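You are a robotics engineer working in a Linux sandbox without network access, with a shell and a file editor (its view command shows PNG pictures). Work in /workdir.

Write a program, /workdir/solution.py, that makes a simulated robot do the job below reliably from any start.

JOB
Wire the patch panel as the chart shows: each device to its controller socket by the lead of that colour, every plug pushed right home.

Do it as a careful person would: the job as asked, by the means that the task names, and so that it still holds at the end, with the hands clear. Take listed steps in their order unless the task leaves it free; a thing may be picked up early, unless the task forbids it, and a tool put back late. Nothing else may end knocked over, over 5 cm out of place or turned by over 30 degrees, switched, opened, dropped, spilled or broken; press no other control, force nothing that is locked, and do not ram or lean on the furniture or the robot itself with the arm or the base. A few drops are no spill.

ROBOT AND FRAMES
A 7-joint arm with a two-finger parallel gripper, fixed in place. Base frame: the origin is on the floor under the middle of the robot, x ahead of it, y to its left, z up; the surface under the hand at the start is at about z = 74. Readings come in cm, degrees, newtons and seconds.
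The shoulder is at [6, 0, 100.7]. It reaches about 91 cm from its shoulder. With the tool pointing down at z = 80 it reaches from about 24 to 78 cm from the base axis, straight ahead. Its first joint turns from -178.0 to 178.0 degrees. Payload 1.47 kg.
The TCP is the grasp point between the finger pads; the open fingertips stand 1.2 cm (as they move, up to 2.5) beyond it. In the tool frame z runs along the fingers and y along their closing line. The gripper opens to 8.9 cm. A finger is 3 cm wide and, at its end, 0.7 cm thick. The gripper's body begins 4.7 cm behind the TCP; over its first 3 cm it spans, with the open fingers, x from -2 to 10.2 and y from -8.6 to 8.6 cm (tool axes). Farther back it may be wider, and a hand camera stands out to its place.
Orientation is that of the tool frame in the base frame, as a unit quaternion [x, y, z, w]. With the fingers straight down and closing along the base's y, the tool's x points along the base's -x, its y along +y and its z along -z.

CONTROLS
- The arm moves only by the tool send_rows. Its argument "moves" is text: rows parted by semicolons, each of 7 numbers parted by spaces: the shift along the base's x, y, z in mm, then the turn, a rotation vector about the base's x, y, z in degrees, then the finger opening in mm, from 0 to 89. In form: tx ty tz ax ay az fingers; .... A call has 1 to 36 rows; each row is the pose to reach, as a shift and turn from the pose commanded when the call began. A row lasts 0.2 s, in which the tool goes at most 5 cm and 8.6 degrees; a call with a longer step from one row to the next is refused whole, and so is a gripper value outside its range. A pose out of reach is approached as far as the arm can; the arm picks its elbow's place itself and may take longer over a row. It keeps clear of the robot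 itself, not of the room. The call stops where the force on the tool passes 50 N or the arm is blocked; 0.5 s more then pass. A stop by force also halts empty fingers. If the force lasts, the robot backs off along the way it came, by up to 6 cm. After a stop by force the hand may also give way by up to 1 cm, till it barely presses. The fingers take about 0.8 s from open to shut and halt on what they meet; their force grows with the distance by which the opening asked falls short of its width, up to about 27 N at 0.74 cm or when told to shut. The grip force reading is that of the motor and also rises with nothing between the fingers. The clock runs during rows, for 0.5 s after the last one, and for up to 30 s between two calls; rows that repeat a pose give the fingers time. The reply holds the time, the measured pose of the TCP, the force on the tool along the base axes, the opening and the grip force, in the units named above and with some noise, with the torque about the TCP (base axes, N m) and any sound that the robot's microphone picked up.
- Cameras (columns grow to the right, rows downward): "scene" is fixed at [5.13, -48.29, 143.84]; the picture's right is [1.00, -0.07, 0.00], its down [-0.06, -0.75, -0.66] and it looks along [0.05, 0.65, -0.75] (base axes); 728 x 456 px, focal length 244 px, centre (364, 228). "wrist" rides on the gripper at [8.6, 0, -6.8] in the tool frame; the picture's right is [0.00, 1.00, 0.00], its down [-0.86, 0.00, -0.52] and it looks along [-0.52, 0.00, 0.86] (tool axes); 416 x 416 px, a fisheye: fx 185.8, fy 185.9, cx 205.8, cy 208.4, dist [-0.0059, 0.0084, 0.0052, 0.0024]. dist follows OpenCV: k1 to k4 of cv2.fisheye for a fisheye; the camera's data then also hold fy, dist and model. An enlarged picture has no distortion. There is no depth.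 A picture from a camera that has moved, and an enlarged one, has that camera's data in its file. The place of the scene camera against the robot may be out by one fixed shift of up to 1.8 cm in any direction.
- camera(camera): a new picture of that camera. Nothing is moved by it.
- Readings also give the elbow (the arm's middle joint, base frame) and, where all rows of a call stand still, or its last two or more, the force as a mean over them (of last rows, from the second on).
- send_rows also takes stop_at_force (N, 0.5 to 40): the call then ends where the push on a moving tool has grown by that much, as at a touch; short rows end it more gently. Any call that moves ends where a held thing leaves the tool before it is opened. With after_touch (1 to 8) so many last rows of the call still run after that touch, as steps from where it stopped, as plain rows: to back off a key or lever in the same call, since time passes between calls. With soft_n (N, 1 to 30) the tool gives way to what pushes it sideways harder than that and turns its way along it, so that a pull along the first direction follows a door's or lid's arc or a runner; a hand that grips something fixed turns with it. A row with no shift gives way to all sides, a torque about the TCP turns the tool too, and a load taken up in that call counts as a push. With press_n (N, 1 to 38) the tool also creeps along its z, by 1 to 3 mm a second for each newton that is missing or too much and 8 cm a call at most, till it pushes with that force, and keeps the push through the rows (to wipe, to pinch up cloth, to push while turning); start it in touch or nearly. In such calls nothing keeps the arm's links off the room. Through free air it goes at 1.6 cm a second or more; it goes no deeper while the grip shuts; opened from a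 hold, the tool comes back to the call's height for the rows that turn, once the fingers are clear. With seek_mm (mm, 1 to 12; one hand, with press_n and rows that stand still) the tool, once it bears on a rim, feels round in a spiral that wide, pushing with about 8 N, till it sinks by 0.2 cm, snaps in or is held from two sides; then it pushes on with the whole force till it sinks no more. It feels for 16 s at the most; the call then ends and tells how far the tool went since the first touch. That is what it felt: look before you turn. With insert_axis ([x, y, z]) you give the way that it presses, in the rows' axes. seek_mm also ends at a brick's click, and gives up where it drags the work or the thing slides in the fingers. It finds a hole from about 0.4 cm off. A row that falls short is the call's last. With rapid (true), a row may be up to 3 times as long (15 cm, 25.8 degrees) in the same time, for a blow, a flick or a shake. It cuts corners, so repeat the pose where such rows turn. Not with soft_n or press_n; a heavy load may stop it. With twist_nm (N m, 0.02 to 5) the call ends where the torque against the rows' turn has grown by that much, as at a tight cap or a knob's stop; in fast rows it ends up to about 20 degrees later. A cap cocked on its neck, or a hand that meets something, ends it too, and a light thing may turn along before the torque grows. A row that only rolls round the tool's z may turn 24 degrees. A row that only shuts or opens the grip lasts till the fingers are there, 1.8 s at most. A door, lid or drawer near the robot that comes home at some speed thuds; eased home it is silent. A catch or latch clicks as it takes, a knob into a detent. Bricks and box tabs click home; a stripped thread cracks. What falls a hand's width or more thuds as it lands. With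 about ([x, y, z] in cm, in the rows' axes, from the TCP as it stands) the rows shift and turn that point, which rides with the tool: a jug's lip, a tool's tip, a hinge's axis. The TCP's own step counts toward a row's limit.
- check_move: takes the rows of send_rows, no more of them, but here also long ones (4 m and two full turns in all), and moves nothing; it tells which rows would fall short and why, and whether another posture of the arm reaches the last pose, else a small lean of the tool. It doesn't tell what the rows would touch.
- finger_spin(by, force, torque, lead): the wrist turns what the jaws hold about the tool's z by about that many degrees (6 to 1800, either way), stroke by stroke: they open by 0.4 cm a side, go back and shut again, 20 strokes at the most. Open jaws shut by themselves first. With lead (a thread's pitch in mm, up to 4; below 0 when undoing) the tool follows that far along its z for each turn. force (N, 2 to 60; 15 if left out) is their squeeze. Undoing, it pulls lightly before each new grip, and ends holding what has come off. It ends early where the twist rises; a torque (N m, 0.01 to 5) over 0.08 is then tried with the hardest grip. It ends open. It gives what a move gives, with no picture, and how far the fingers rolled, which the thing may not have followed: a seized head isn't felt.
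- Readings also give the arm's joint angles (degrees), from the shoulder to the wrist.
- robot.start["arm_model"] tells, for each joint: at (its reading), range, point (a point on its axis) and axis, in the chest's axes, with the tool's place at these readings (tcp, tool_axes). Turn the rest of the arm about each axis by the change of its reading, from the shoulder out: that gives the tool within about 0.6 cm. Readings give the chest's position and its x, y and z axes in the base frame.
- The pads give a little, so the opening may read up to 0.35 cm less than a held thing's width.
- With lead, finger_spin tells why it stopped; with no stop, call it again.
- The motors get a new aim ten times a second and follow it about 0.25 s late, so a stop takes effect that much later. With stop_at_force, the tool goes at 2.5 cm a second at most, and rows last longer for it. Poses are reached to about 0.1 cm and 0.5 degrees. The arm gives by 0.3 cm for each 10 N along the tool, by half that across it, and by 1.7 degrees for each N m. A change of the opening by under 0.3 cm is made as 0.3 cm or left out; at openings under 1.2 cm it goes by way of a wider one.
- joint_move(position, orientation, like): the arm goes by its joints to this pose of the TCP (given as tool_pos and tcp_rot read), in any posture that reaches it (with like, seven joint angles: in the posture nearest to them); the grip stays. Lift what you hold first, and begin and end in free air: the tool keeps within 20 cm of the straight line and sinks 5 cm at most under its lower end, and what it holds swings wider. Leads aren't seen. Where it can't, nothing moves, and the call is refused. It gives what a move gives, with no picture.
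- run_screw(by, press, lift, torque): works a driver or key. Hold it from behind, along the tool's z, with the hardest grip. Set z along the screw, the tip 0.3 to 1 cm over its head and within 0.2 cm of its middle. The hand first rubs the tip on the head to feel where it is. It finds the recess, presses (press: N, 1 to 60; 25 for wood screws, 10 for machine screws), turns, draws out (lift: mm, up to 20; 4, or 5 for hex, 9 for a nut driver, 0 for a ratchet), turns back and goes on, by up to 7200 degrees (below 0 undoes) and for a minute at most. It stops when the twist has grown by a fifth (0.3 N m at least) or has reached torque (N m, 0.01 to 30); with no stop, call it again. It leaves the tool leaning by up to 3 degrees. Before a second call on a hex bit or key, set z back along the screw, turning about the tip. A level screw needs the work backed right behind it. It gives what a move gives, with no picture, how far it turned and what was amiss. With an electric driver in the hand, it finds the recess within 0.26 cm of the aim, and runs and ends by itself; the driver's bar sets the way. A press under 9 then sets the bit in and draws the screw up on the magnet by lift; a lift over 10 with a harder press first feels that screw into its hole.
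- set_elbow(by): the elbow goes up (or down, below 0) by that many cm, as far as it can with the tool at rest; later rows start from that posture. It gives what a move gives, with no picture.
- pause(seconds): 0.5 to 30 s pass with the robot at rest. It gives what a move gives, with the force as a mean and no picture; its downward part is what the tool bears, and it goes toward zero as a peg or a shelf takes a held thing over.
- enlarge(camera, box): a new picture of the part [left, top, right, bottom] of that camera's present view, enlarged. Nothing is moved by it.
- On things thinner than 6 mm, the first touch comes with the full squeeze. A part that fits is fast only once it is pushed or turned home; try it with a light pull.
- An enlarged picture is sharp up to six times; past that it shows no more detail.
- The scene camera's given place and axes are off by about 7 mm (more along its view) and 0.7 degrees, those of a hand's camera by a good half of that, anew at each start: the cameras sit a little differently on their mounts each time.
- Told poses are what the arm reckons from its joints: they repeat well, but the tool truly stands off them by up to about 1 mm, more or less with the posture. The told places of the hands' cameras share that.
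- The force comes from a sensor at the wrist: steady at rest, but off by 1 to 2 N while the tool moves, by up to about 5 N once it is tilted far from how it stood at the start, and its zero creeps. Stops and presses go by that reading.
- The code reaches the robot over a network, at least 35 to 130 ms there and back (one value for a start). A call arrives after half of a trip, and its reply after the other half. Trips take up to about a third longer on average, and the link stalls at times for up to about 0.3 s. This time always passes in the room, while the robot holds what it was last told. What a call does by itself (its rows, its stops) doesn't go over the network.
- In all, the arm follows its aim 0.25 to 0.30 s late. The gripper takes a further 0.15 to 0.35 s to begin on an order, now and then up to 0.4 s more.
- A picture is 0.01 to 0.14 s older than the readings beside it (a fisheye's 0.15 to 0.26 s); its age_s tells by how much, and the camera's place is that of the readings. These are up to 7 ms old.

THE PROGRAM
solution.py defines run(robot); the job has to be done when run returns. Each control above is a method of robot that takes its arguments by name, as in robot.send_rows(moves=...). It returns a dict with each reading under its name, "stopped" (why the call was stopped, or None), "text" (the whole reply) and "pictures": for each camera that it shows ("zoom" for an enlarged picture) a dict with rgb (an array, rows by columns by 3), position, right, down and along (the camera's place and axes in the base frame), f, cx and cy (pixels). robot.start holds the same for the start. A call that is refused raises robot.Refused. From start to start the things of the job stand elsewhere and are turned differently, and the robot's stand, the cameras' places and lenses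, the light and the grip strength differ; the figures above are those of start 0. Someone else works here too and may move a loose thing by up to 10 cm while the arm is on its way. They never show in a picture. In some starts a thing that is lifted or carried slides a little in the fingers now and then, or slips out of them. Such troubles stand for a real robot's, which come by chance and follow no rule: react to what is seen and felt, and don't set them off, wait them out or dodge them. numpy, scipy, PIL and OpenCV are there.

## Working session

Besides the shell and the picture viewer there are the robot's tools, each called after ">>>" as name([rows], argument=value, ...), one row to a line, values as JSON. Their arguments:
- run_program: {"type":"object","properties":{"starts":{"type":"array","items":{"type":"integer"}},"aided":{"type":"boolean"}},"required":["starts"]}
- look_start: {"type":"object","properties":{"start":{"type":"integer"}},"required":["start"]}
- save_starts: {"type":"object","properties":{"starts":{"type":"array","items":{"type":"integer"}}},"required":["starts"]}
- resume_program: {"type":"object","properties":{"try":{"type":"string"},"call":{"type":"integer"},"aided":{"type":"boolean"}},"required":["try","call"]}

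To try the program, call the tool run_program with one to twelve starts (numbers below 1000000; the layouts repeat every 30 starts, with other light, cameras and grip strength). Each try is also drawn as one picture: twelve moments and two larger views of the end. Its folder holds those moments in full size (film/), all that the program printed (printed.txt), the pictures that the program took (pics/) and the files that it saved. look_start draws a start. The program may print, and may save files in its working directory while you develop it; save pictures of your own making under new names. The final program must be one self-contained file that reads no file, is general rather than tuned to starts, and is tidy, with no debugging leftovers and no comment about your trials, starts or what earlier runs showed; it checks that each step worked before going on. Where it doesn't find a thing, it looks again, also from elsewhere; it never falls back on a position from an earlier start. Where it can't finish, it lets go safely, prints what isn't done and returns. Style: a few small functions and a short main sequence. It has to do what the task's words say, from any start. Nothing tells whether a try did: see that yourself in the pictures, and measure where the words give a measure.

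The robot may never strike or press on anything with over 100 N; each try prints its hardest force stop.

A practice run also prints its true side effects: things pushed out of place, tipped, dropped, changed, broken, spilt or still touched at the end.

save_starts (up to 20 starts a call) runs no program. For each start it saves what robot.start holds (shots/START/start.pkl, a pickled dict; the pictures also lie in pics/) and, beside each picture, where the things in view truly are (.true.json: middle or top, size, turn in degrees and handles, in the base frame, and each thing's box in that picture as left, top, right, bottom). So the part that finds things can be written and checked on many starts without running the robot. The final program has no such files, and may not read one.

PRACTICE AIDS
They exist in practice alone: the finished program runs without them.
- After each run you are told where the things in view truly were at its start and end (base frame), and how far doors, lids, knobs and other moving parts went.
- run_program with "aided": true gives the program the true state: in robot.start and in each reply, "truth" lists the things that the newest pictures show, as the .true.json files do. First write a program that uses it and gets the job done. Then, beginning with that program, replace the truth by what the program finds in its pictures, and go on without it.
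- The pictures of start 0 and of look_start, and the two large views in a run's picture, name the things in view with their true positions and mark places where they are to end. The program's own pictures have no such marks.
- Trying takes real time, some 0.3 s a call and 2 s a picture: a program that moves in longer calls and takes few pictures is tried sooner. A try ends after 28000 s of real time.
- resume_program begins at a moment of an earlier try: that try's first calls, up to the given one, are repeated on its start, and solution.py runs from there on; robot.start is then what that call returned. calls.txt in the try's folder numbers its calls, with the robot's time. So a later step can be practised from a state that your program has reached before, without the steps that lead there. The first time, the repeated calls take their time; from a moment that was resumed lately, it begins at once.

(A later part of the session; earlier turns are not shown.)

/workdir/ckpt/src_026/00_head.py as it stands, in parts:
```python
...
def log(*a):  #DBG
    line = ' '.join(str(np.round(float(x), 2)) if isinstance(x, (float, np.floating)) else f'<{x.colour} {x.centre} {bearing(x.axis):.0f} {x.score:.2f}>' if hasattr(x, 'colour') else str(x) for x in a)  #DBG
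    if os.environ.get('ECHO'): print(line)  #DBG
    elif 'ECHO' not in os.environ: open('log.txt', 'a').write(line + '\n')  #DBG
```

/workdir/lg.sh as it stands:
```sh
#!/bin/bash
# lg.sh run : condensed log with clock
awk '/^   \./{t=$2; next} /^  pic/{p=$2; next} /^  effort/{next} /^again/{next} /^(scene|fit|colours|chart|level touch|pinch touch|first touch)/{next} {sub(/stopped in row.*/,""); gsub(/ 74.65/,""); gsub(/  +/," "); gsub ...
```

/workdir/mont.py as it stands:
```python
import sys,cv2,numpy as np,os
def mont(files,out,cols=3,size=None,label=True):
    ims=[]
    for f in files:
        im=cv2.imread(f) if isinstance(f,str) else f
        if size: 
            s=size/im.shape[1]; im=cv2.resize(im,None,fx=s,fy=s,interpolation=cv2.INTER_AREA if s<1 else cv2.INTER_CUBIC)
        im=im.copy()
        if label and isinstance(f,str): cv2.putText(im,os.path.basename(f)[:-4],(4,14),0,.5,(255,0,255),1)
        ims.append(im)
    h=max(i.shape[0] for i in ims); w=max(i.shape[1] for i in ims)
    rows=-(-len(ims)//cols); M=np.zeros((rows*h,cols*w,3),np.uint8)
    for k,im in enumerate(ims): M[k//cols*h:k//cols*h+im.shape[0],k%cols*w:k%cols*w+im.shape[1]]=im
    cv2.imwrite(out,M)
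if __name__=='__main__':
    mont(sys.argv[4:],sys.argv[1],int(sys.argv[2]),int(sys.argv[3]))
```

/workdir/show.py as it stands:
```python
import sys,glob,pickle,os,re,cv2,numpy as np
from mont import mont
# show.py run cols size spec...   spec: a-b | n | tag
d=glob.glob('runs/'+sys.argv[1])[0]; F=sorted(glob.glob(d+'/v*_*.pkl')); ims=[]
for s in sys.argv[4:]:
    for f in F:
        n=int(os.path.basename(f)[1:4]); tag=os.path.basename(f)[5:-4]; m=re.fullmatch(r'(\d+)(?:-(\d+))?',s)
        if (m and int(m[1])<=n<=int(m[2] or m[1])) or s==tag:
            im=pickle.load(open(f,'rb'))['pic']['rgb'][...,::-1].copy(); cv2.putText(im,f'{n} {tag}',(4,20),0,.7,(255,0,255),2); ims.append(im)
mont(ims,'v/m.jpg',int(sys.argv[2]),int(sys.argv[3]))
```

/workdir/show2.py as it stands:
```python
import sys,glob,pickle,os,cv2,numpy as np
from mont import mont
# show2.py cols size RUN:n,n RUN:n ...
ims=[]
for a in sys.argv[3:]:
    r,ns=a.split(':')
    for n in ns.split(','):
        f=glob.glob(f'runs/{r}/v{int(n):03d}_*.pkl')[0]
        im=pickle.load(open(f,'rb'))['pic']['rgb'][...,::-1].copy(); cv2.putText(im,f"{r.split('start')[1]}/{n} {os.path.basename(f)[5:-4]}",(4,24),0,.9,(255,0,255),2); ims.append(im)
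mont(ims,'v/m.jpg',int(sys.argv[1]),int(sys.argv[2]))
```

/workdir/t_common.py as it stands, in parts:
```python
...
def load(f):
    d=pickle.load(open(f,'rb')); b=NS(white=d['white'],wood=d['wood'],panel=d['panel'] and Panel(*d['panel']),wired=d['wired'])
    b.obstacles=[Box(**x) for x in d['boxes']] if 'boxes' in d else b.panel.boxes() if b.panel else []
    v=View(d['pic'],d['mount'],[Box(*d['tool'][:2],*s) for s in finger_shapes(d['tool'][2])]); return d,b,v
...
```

View /workdir/v/m.jpg

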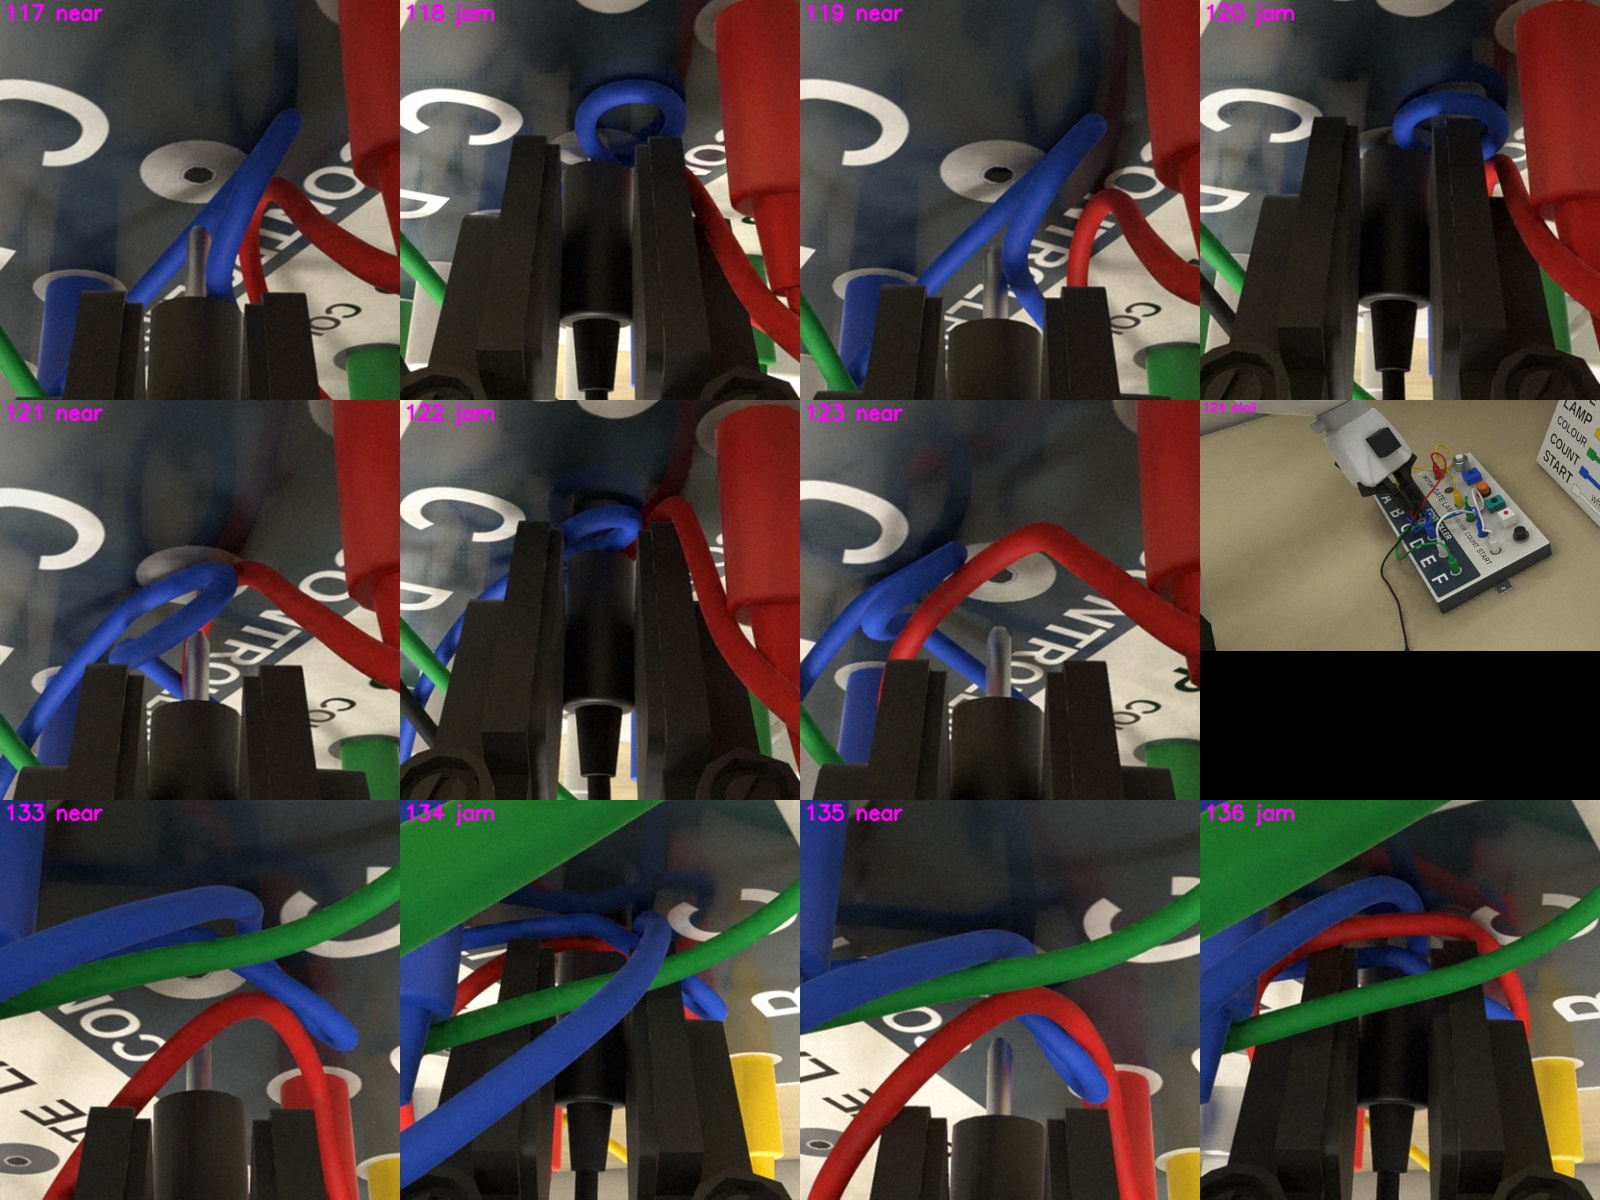

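```bash
cd /workdir && cat > t_stat.py <<'E'
import glob,re,sys,collections,numpy as np
rec=[]
for r in sorted(sum((glob.glob(f'runs/{p}_*') for p in sys.argv[1:]),[])):
    wired=set(); cur=None; tries=collections.Counter(); order=[]
    for l in open(r+'/log.txt'):
        m=re.match(r'PLUG <(\w+).*\((\d), (\d)\)',l)
        if m: cur=(m[1],int(m[2]),int(m[3]))
        if l.startswith('pin <'): tries[cur]+=1
        if l.startswith('SEAT True'):
            if cur not in wired: rec.append((r,cur,len({c for c,a,b in wired if a==1}),tries[cur]))
            wired.add(cur)
            if cur[1]==1: order.append(cur[0][:3]+f'{tries[(cur[0],0,[b for c,a,b in wired if c==cur[0] and a==0][0])]}/{tries[cur]}')
    for c in tries:
        if c not in wired: rec.append((r,c,len({c for c,a,b in wired if a==1}),tries[c]))
    print(r[5:],' '.join(order))
for name,key in (('row,k',lambda x:(x[1][1],x[2])),('socket',lambda x:x[1][1:])):
    g=collections.defaultdict(list)
    for x in rec: g[key(x)].append(x[3])
    print(name,' | '.join(f'{k}: {sum(t>1 for t in v)}/{sum(t>4 for t in v)}/{len(v)}' for k,v in sorted(g.items())))
E
python t_stat.py 021 022 026
```

```text
021_start34 yel1/1 gre1/1 whi3/1 red1/1 blu2/1 bla1/1
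021_start37 yel1/1 blu1/1 gre1/3 red1/2 bla1/1 whi2/1
021_start40 whi2/1 yel1/1 blu1/1 red2/1 gre1/1 bla6/1
021_start42 yel1/1 gre1/1 blu1/1 whi1/1 red1/1 bla1/1
021_start44 yel1/1 gre1/1 blu1/2 red2/1 bla2/5 whi1/1
021_start45 blu1/1 whi1/1 yel3/1 gre1/1 red1/1 bla1/1
021_start46 whi1/1 yel1/1 blu1/1 bla1/5 gre1/2 red1/1
021_start47 blu1/1 yel1/1 bla2/1 red1/1 gre1/1 whi1/1
021_start50 yel1/1 whi1/1 blu1/1 bla1/1 gre1/1 red1/1
021_start52 yel1/1 blu1/1 bla11/1 red1/1 gre1/1 whi1/1
021_start53 whi1/2 red1/1 yel1/1 gre1/1 blu1/1 bla2/7
021_start54 yel1/1 blu1/1 gre1/6 whi2/1 red1/1 bla6/1
022_start32 blu1/1 gre1/1 yel1/1 whi2/1 red1/1 bla1/1 blu2/2 gre2/2
022_start35 yel1/1 red1/1 blu1/1 bla1/5 gre2/1 whi1/1
022_start36 yel2/1 red2/5 blu1/1 whi1/1 gre1/1 bla1/2
022_start39 blu1/1 bla1/1 gre1/1 yel1/1 red1/1 whi1/4
022_start41 
022_start49 whi1/2 red1/1 blu1/1 bla1/1 yel1/2 gre1/2
022_start51 whi1/1 blu1/1 red1/3 gre1/3 bla1/1 yel1/1
022_start55 yel1/1 bla1/2 blu1/1 whi1/1 red1/1 gre1/1
022_start56 blu2/4 whi1/1 yel1/4 bla1/2 gre1/1 red1/1
022_start57 yel1/2 blu1/1 bla1/1 gre1/1 whi1/1 red1/1
022_start58 yel1/1 blu1/1 bla1/1 gre1/1 red1/1 whi1/1
022_start59 blu1/1 bla1/2 yel1/1 gre1/1 whi1/1 red5/1
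026_start60 bla1/1 whi2/1 red1/1 gre1/2
026_start61 blu1/1 yel1/1 gre1/1 red1/1 whi2/1 bla3/1
026_start62 blu1/1 yel1/1 whi2/1 red2/1 gre1/1 bla2/1
026_start63 whi1/1 yel1/1 blu1/1 red1/1 gre1/1 bla1/1
026_start64 yel1/1 whi1/1 bla1/1 blu1/1 gre1/1 red1/1
026_start67 blu1/1 bla1/2 yel1/1 gre1/3 red1/1 whi1/1
026_start68 whi1/1 blu1/1 yel2/1 bla1/1 gre1/1 red1/2
026_start70 whi1/2 bla1/1 yel1/1 blu1/8 red1/1 gre1/1
026_start71 whi1/1 yel3/1 blu1/1 gre1/1 red1/1
026_start72 yel1/1 blu1/1 red1/1 bla11/1 gre1/5
026_start73 yel1/1 blu1/2 red5/1 gre1/4 whi1/1 bla1/1
026_start78 blu1/1 whi1/2 bla1/1 yel1/3 gre1/1 red2/1
row,k (0, 0): 1/0/35 | (0, 1): 2/0/35 | (0, 2): 5/2/35 | (0, 3): 4/1/35 | (0, 4): 2/0/35 | (0, 5): 7/3/34 | (1, 0): 5/0/35 | (1, 1): 6/1/35 | (1, 2): 5/1/35 | (1, 3): 10/3/35 | (1, 4): 5/3/35 | (1, 5): 5/1/32
socket (0, 0): 3/0/34 | (0, 1): 6/1/35 | (0, 2): 8/5/35 | (0, 3): 0/0/35 | (0, 4): 3/0/35 | (0, 5): 1/0/35 | (1, 0): 4/1/35 | (1, 1): 9/4/34 | (1, 2): 4/0/34 | (1, 3): 9/2/35 | (1, 4): 5/2/35 | (1, 5): 5/0/34
```

```bash
cd /workdir && python show.py 026_start60 4 400 $(ls runs/026_start60 | grep -E 'v1[0-3].*(near)' | head -8 | cut -c2-4) $(ls runs/026_start60 | grep -E 'v(1[6-9]|2).*(near|end)' | sed -n '1p;5p' | cut -c2-4) $(ls runs/026_start60 | grep -E 'end' | cut -c2-4)
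```

```text
(no output)
```

View /workdir/v/m.jpg

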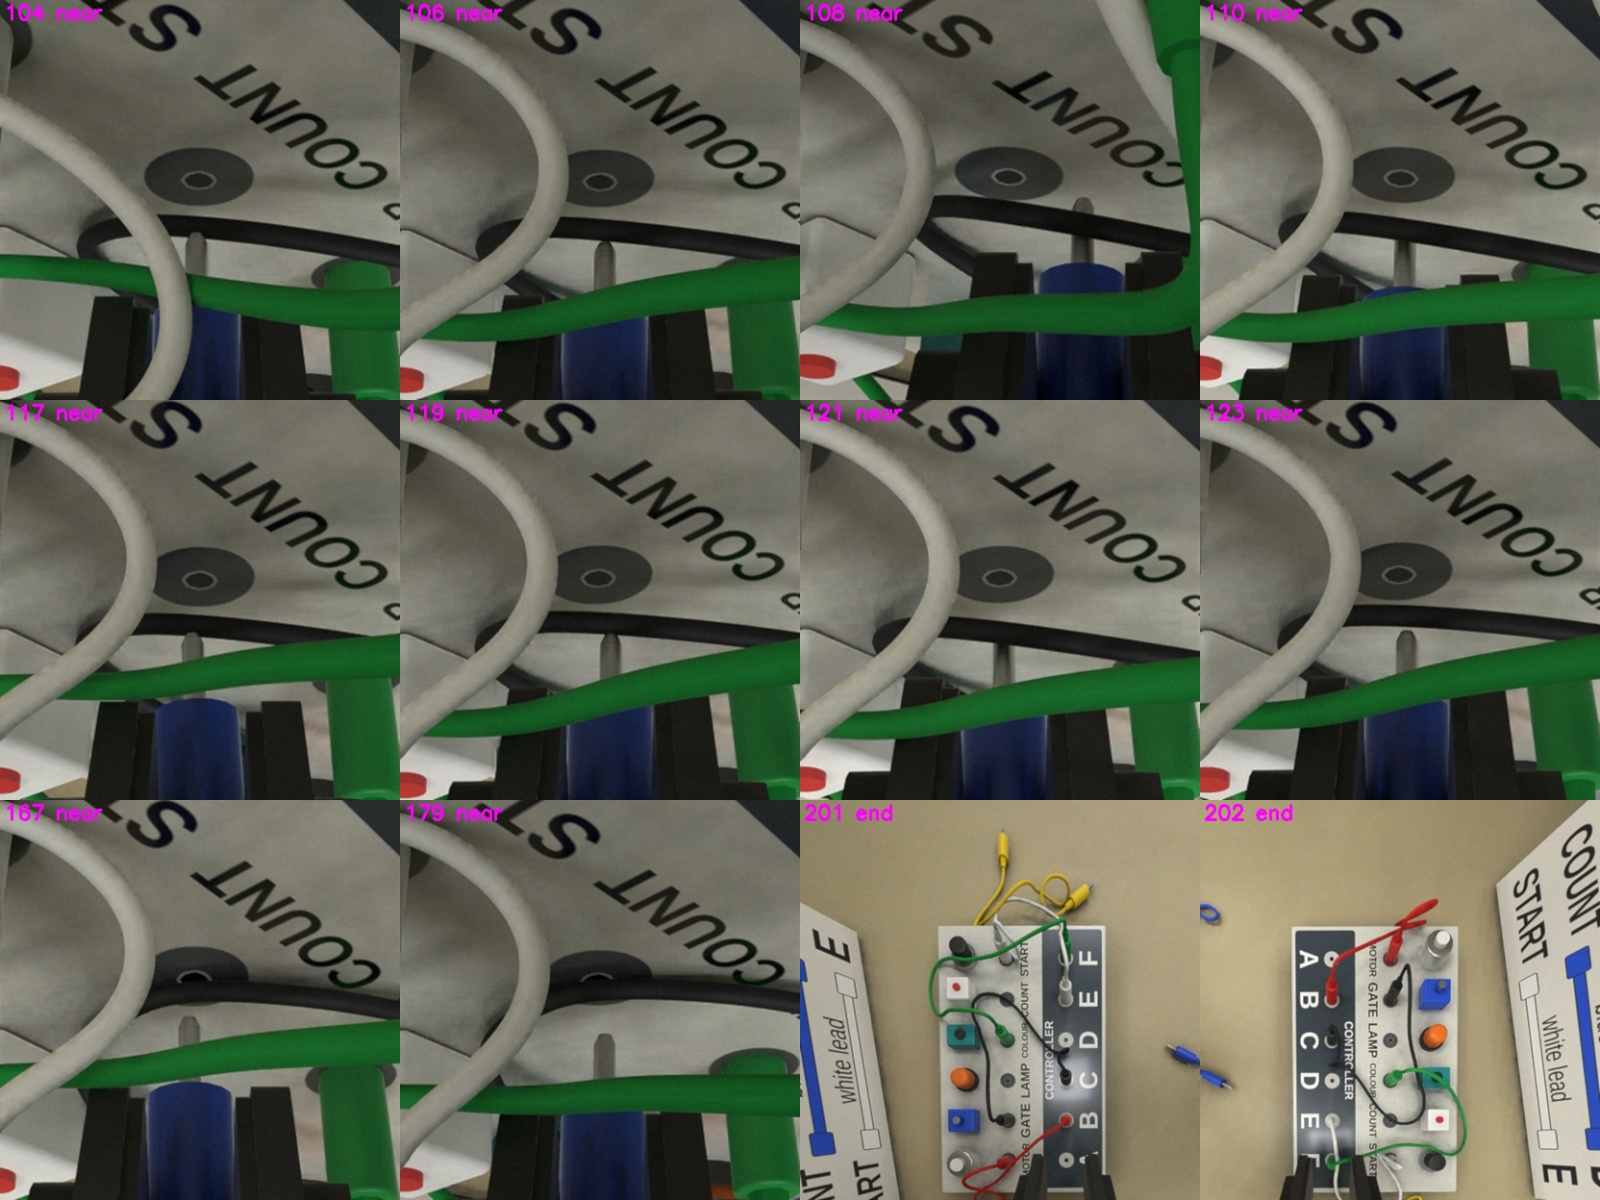

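```bash
cd /workdir && for x in 60:395:440 61:1030:1050 62:590:615 72:2640:2660 61:1570:1600 61:1735:1760; do IFS=: read s a b <<< $x; echo "== $s"; ./lg.sh 026_start$s | awk -v a=$((a-130)) -v b=$b '$1>a && $1<b' | grep -E 'PLUG|place|SPRING|STUCK' | cut -c1-80; done; python show2.py 3 480 026_start60:39 026_start61:85 026_start62:56 026_start72:162 026_start61:128 026_start61:143
```

```text
== 60
299 p31 PLUG <white [55.85 18.92] 170 0.98> (0, 4)
299 p31 place [ 33.94 -26.1 ] -112 0.98 20
360 p34 SPRING -112 0 248.0 -111.8
436 p42 UNPLUG (0, 4) [-0.02 -0.04 0. ] 1.27
== 61
924 p78 PLUG <white [49.35 17.14] -150 0.95> (0, 4)
924 p78 place [ 38.83 -25.93 ] -112 0.71 20
982 p81 SPRING -112 0 -112.0 -110.99
1041 p86 PLUG <white [44.38 -9.32] -100 0.64> (1, 5)
1048 p87 STUCK the white lead is not where it was
== 62
479 p48 PLUG <white [47.09 30.66] -170 0.96> (0, 4)
479 p48 place [33.83 -8.04] -112 1.23 20
538 p51 SPRING -112 0 -112.0 -111.49
613 p59 UNPLUG (0, 4) [0. 0. 0.09] 1.28
== 72
2513 p155 PLUG <white [48.02 22.3 ] 160 0.99> (0, 4)
2513 p155 place [ 34.15 -21.2 ] -112 0.97 20
2573 p158 SPRING -112 0 248.0 -112.07
2653 p163 PLUG <white [39.97 -5.1 ] 150 0.65> (1, 5)
2653 p163 place [31.02 14.79] 123.48 1.53 20
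2658 p164 STUCK the white lead is not where it was
== 61
1457 p120 PLUG <black [ 51.61 -43.85 ] -140 0.76> (0, 2)
1457 p120 place [38.91 10.07] 112 1.28 20
1519 p123 SPRING 112 0 -248.0 120.4
1599 p131 UNPLUG (0, 2) [-0.04 -0.04 0.03] 1.29
== 61
1608 p131 place [38.91 10.07] 112.0 1.41 20
1664 p131 STUCK the black lead has to be begun again
1679 p135 PLUG <black [38.46 12.23] 120 0.83> (0, 2)
1748 p143 PLUG <black [ 49.24 -13.47 ] -20 0.57> (1, 1)
1748 p143 place [ 35.84 -22.92 ] -125.0 1.35 20
1754 p145 STUCK the black lead is not where it was
```

View /workdir/v/m.jpg

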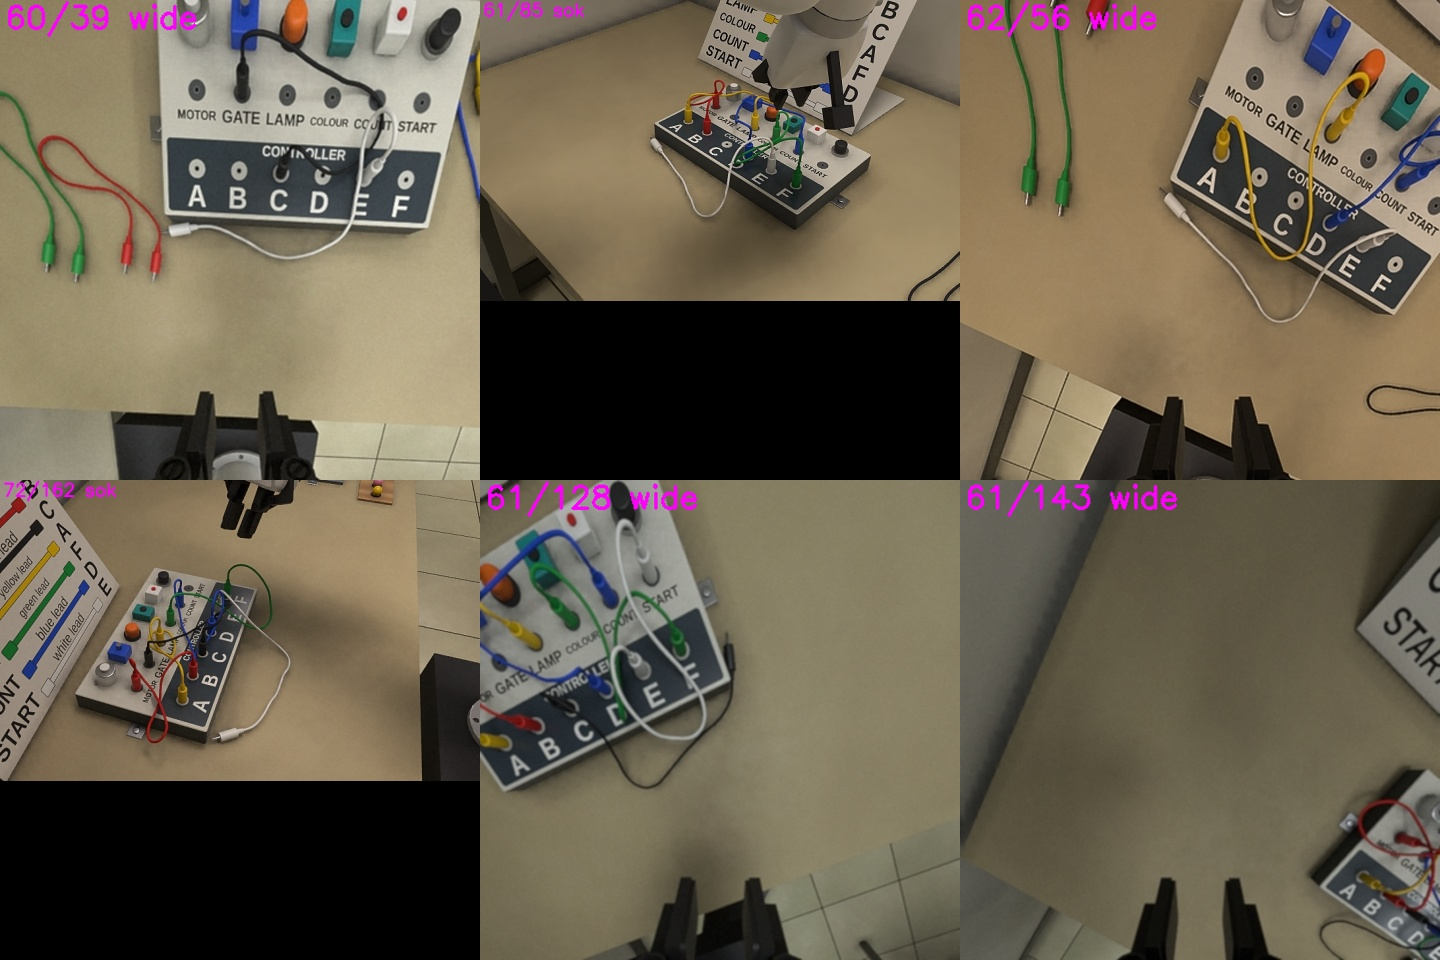

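```bash
cd /workdir && cat > t_mate.py <<'E'
import glob,re,sys,pickle,numpy as np
rows=[]
for r in sorted(sum((glob.glob(f'runs/{p}_*') for p in sys.argv[1:]),[])):
    f=sorted(glob.glob(r+'/v*_wide.pkl'))
    if not f: continue
    o=pickle.load(open(f[0],'rb'))['panel'][0]; src=None; st=0
    for l in open(r+'/log.txt'):
        m=re.match(r'PLUG <(\w+) \[\s*(\S+)\s+(\S+).*\] (\S+) (\S+)> \((\d), (\d)\)',l)
        if st==1 and (m or l.startswith('UNPLUG')):
            x,y,sc=(float(m[2]),float(m[3]),float(m[5])) if m else (np.nan,np.nan,0)
            rows.append((r[5:8],src[0],src[1]-o[0],src[2]-o[1],side,nl,o[0]-4.9-x if sc>.7 else 0,y-o[1],o[0])); st=0
        if m: src=(m[1],float(m[2]),float(m[3]),int(m[6])); nl=0
        if l.startswith('place'): side=np.sign(float(l.split(']')[1].split()[0])); nl+=1
        if l.startswith('SEAT True') and src[3]==0: st=1
import collections
g=collections.defaultdict(list)
for t,c,sx,sy,side,nl,d,y,ox in rows:
    g[(t=='026','relaid' if nl!=1 else 'front' if sx<-9 and abs(sy)<22 else 'same side' if sy*side<0 else 'crossing')].append(d)
    g[(t=='026',c)].append(d)
for k in sorted(g): print(k,len(g[k]),np.percentile(g[k],[0,10,25,50,75,100]).round(0),sum(np.array(g[k])<4))
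E
python t_mate.py 021 022 026; python - <<'E'
import json,glob
t=json.load(open(glob.glob('/workdir/shots/0/pics/*scene.true.json')[0])); t=t if isinstance(t,list) else t.get('things',t); print(t[0],t[1])
E
```

```text
(False, 'black') 24 [ 1.  6.  8. 10. 11. 20.] 2
(False, 'blue') 26 [ 0.  3.  5.  9. 15. 21.] 6
(False, 'front') 23 [ 4.  7. 10. 11. 13. 23.] 1
(False, 'green') 24 [ 4.  6.  8. 10. 12. 21.] 1
(False, 'red') 25 [-7.  0.  3. 10. 12. 22.] 7
(False, 'relaid') 10 [ 0.  8. 10. 12. 16. 22.] 1
(False, 'same side') 115 [-7.  3.  6. 10. 13. 21.] 20
(False, 'white') 25 [ 0.  4.  7. 10. 16. 23.] 4
(False, 'yellow') 24 [ 0.  5.  9. 11. 15. 17.] 2
(True, 'black') 13 [ 0.  1.  5.  6. 11. 15.] 3
(True, 'blue') 13 [-4.  2.  3.  6.  9. 12.] 4
(True, 'front') 17 [ 8.  8.  9. 12. 15. 18.] 0
(True, 'green') 12 [ 3.  7.  7.  9. 11. 14.] 1
(True, 'red') 12 [ 0.  2.  3. 10. 13. 17.] 4
(True, 'relaid') 4 [ 0.  3.  7. 10. 11. 14.] 1
(True, 'same side') 55 [-4.  0.  3.  7.  9. 19.] 15
(True, 'white') 15 [ 0.  0.  3.  8. 11. 19.] 4
(True, 'yellow') 11 [ 4.  6.  8.  9. 12. 16.] 0
{'name': 'patch lead', 'centre': [52.1, 28.0, 74.2], 'corners': [[44.4, 27.1, 74.6], [43.3, 23.3, 74.6], [59.4, 30.0, 74.2], [58.2, 32.6, 74.2]], 'top_z': 74.6, 'box': [449, 187, 480, 205]} {'name': 'plug', 'centre': [42.2, 27.7, 74.6], 'size': [1.3, 1.3, 5.0], 'yaw': -106.0, 'tilt': 90, 'foot_top_z': [74.0, 75.3]}
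```

```bash
cd /workdir && grep -B7 -A3 'passed its limit' runs/026_start60/log.txt | cut -c1-150; echo; grep -B5 -A2 '^UNPLUG' runs/026_start72/log.txt | cut -c1-150; echo; grep -B6 '^STUCK the blue lead caught' runs/026_start73/log.txt | cut -c1-170; python show2.py 3 480 026_start72:163,164,173 026_start73:37,38 026_start60:139
```

```text
  pic 150 close [145, 125, 266, 247]
again <blue [34.28 -3.58 74.65] -160 0.94> -> <blue [34.29 -3.56 74.65] -160 0.88>
   . 2308.2 [34.39 -3.56 79.76] [-1.3, -0.2, -0.6] 2.12 0.1 [ -8 -15   1 166   0  30 -27]  
  pic 151 close [156, 174, 254, 272]
again <blue [34.29 -3.56 74.65] -160 0.88> -> <blue [34.29 -3.5  74.65] -160 0.89>
pinch [20.  0.  0.] [0.08 0.06 0.12 0.07 0.13 0.05 0.13 0.   0.1  0.  ]
   . 2309.5 [31.44 -4.47 78.57] [-1.4, -0.2, -0.5] 2.12 0.1 [ -9 -19  -1 172  -1  27 -29]  
   . 2311.9 [31.43 -4.53 76.5 ] [-2.8, -0.7, 5.6] 2.12 0.1 [ -9 -12  -1 172  -1  21 -29] row 9: the force on the tool passed its limit at 50 N (the  
pinch touch [-0.04 -0.02  0.  ]
   . 2312.7 [31.43 -4.5  76.63] [-1.4, 0.0, -0.2] 2.12 0.1 [ -9 -13  -1 172  -1  21 -29]  
   . 2314.5 [31.43 -4.5  76.62] [-1.4, -0.1, -0.3] 0.33 24.6 [ -9 -13  -1 172  -1  21 -29]  

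  effort <white [38.93 -0.5  74.65] -100 0.57> 0.0 0.0 False 2.97 1
   . 2698.6 [ 49.91 -11.21  94.04] [0.6, -0.1, -0.3] 2.37 0.0 [-22  -2  -4 126  32  59  75]  
   . 2700.2 [ 49.75 -11.22  85.95] [0.5, -0.4, 0.3] 2.37 0.0 [-22   6  -3 131  37  48  67]  
   . 2703.9 [50.61 -9.73 82.73] [0.3, -0.4, 2.1] 2.37 0.0 [-20  10  -1 132  41  43  65] row 15: the force on the tool changed by as much as was ask 
   . 2705.7 [50.55 -9.66 82.61] [0.4, 0.3, -0.8] 0.0 22.3 [-20  10  -1 132  41  43  64]  
UNPLUG (0, 4) [-0.5  -0.87  1.96] 0.0
STUCK the white plug could not be drawn out
scene 173 fail []

   . 426.1 [43.55  1.71 78.77] [0.6, 0.2, 0.5] 2.08 0.0 [   5    3   -2  148    0   29 -106]  
   . 428.7 [43.5   1.68 76.54] [0.5, 0.3, 0.5] 2.08 0.0 [   5    7   -2  149    1   25 -106] row 9: the force on the tool changed by as much as was aske 
pinch touch [ 0.03 -0.    0.04]
   . 429.4 [43.49  1.65 76.64] [0.4, 0.1, 0.0] 2.08 0.0 [   5    7   -2  149    1   25 -106]  
   . 431.1 [43.49  1.65 76.64] [0.3, 0.4, 0.3] 0.29 28.1 [   5    7   -2  149    1   25 -106]  
   . 438.1 [36.43  1.8  85.43] [8.4, 1.4, -2.0] 0.29 27.7 [   6  -23   -3  160   -1   42 -110] row 6: the force on the tool changed by as much as was aske 
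STUCK the blue lead caught on something or slipped from the hand
```

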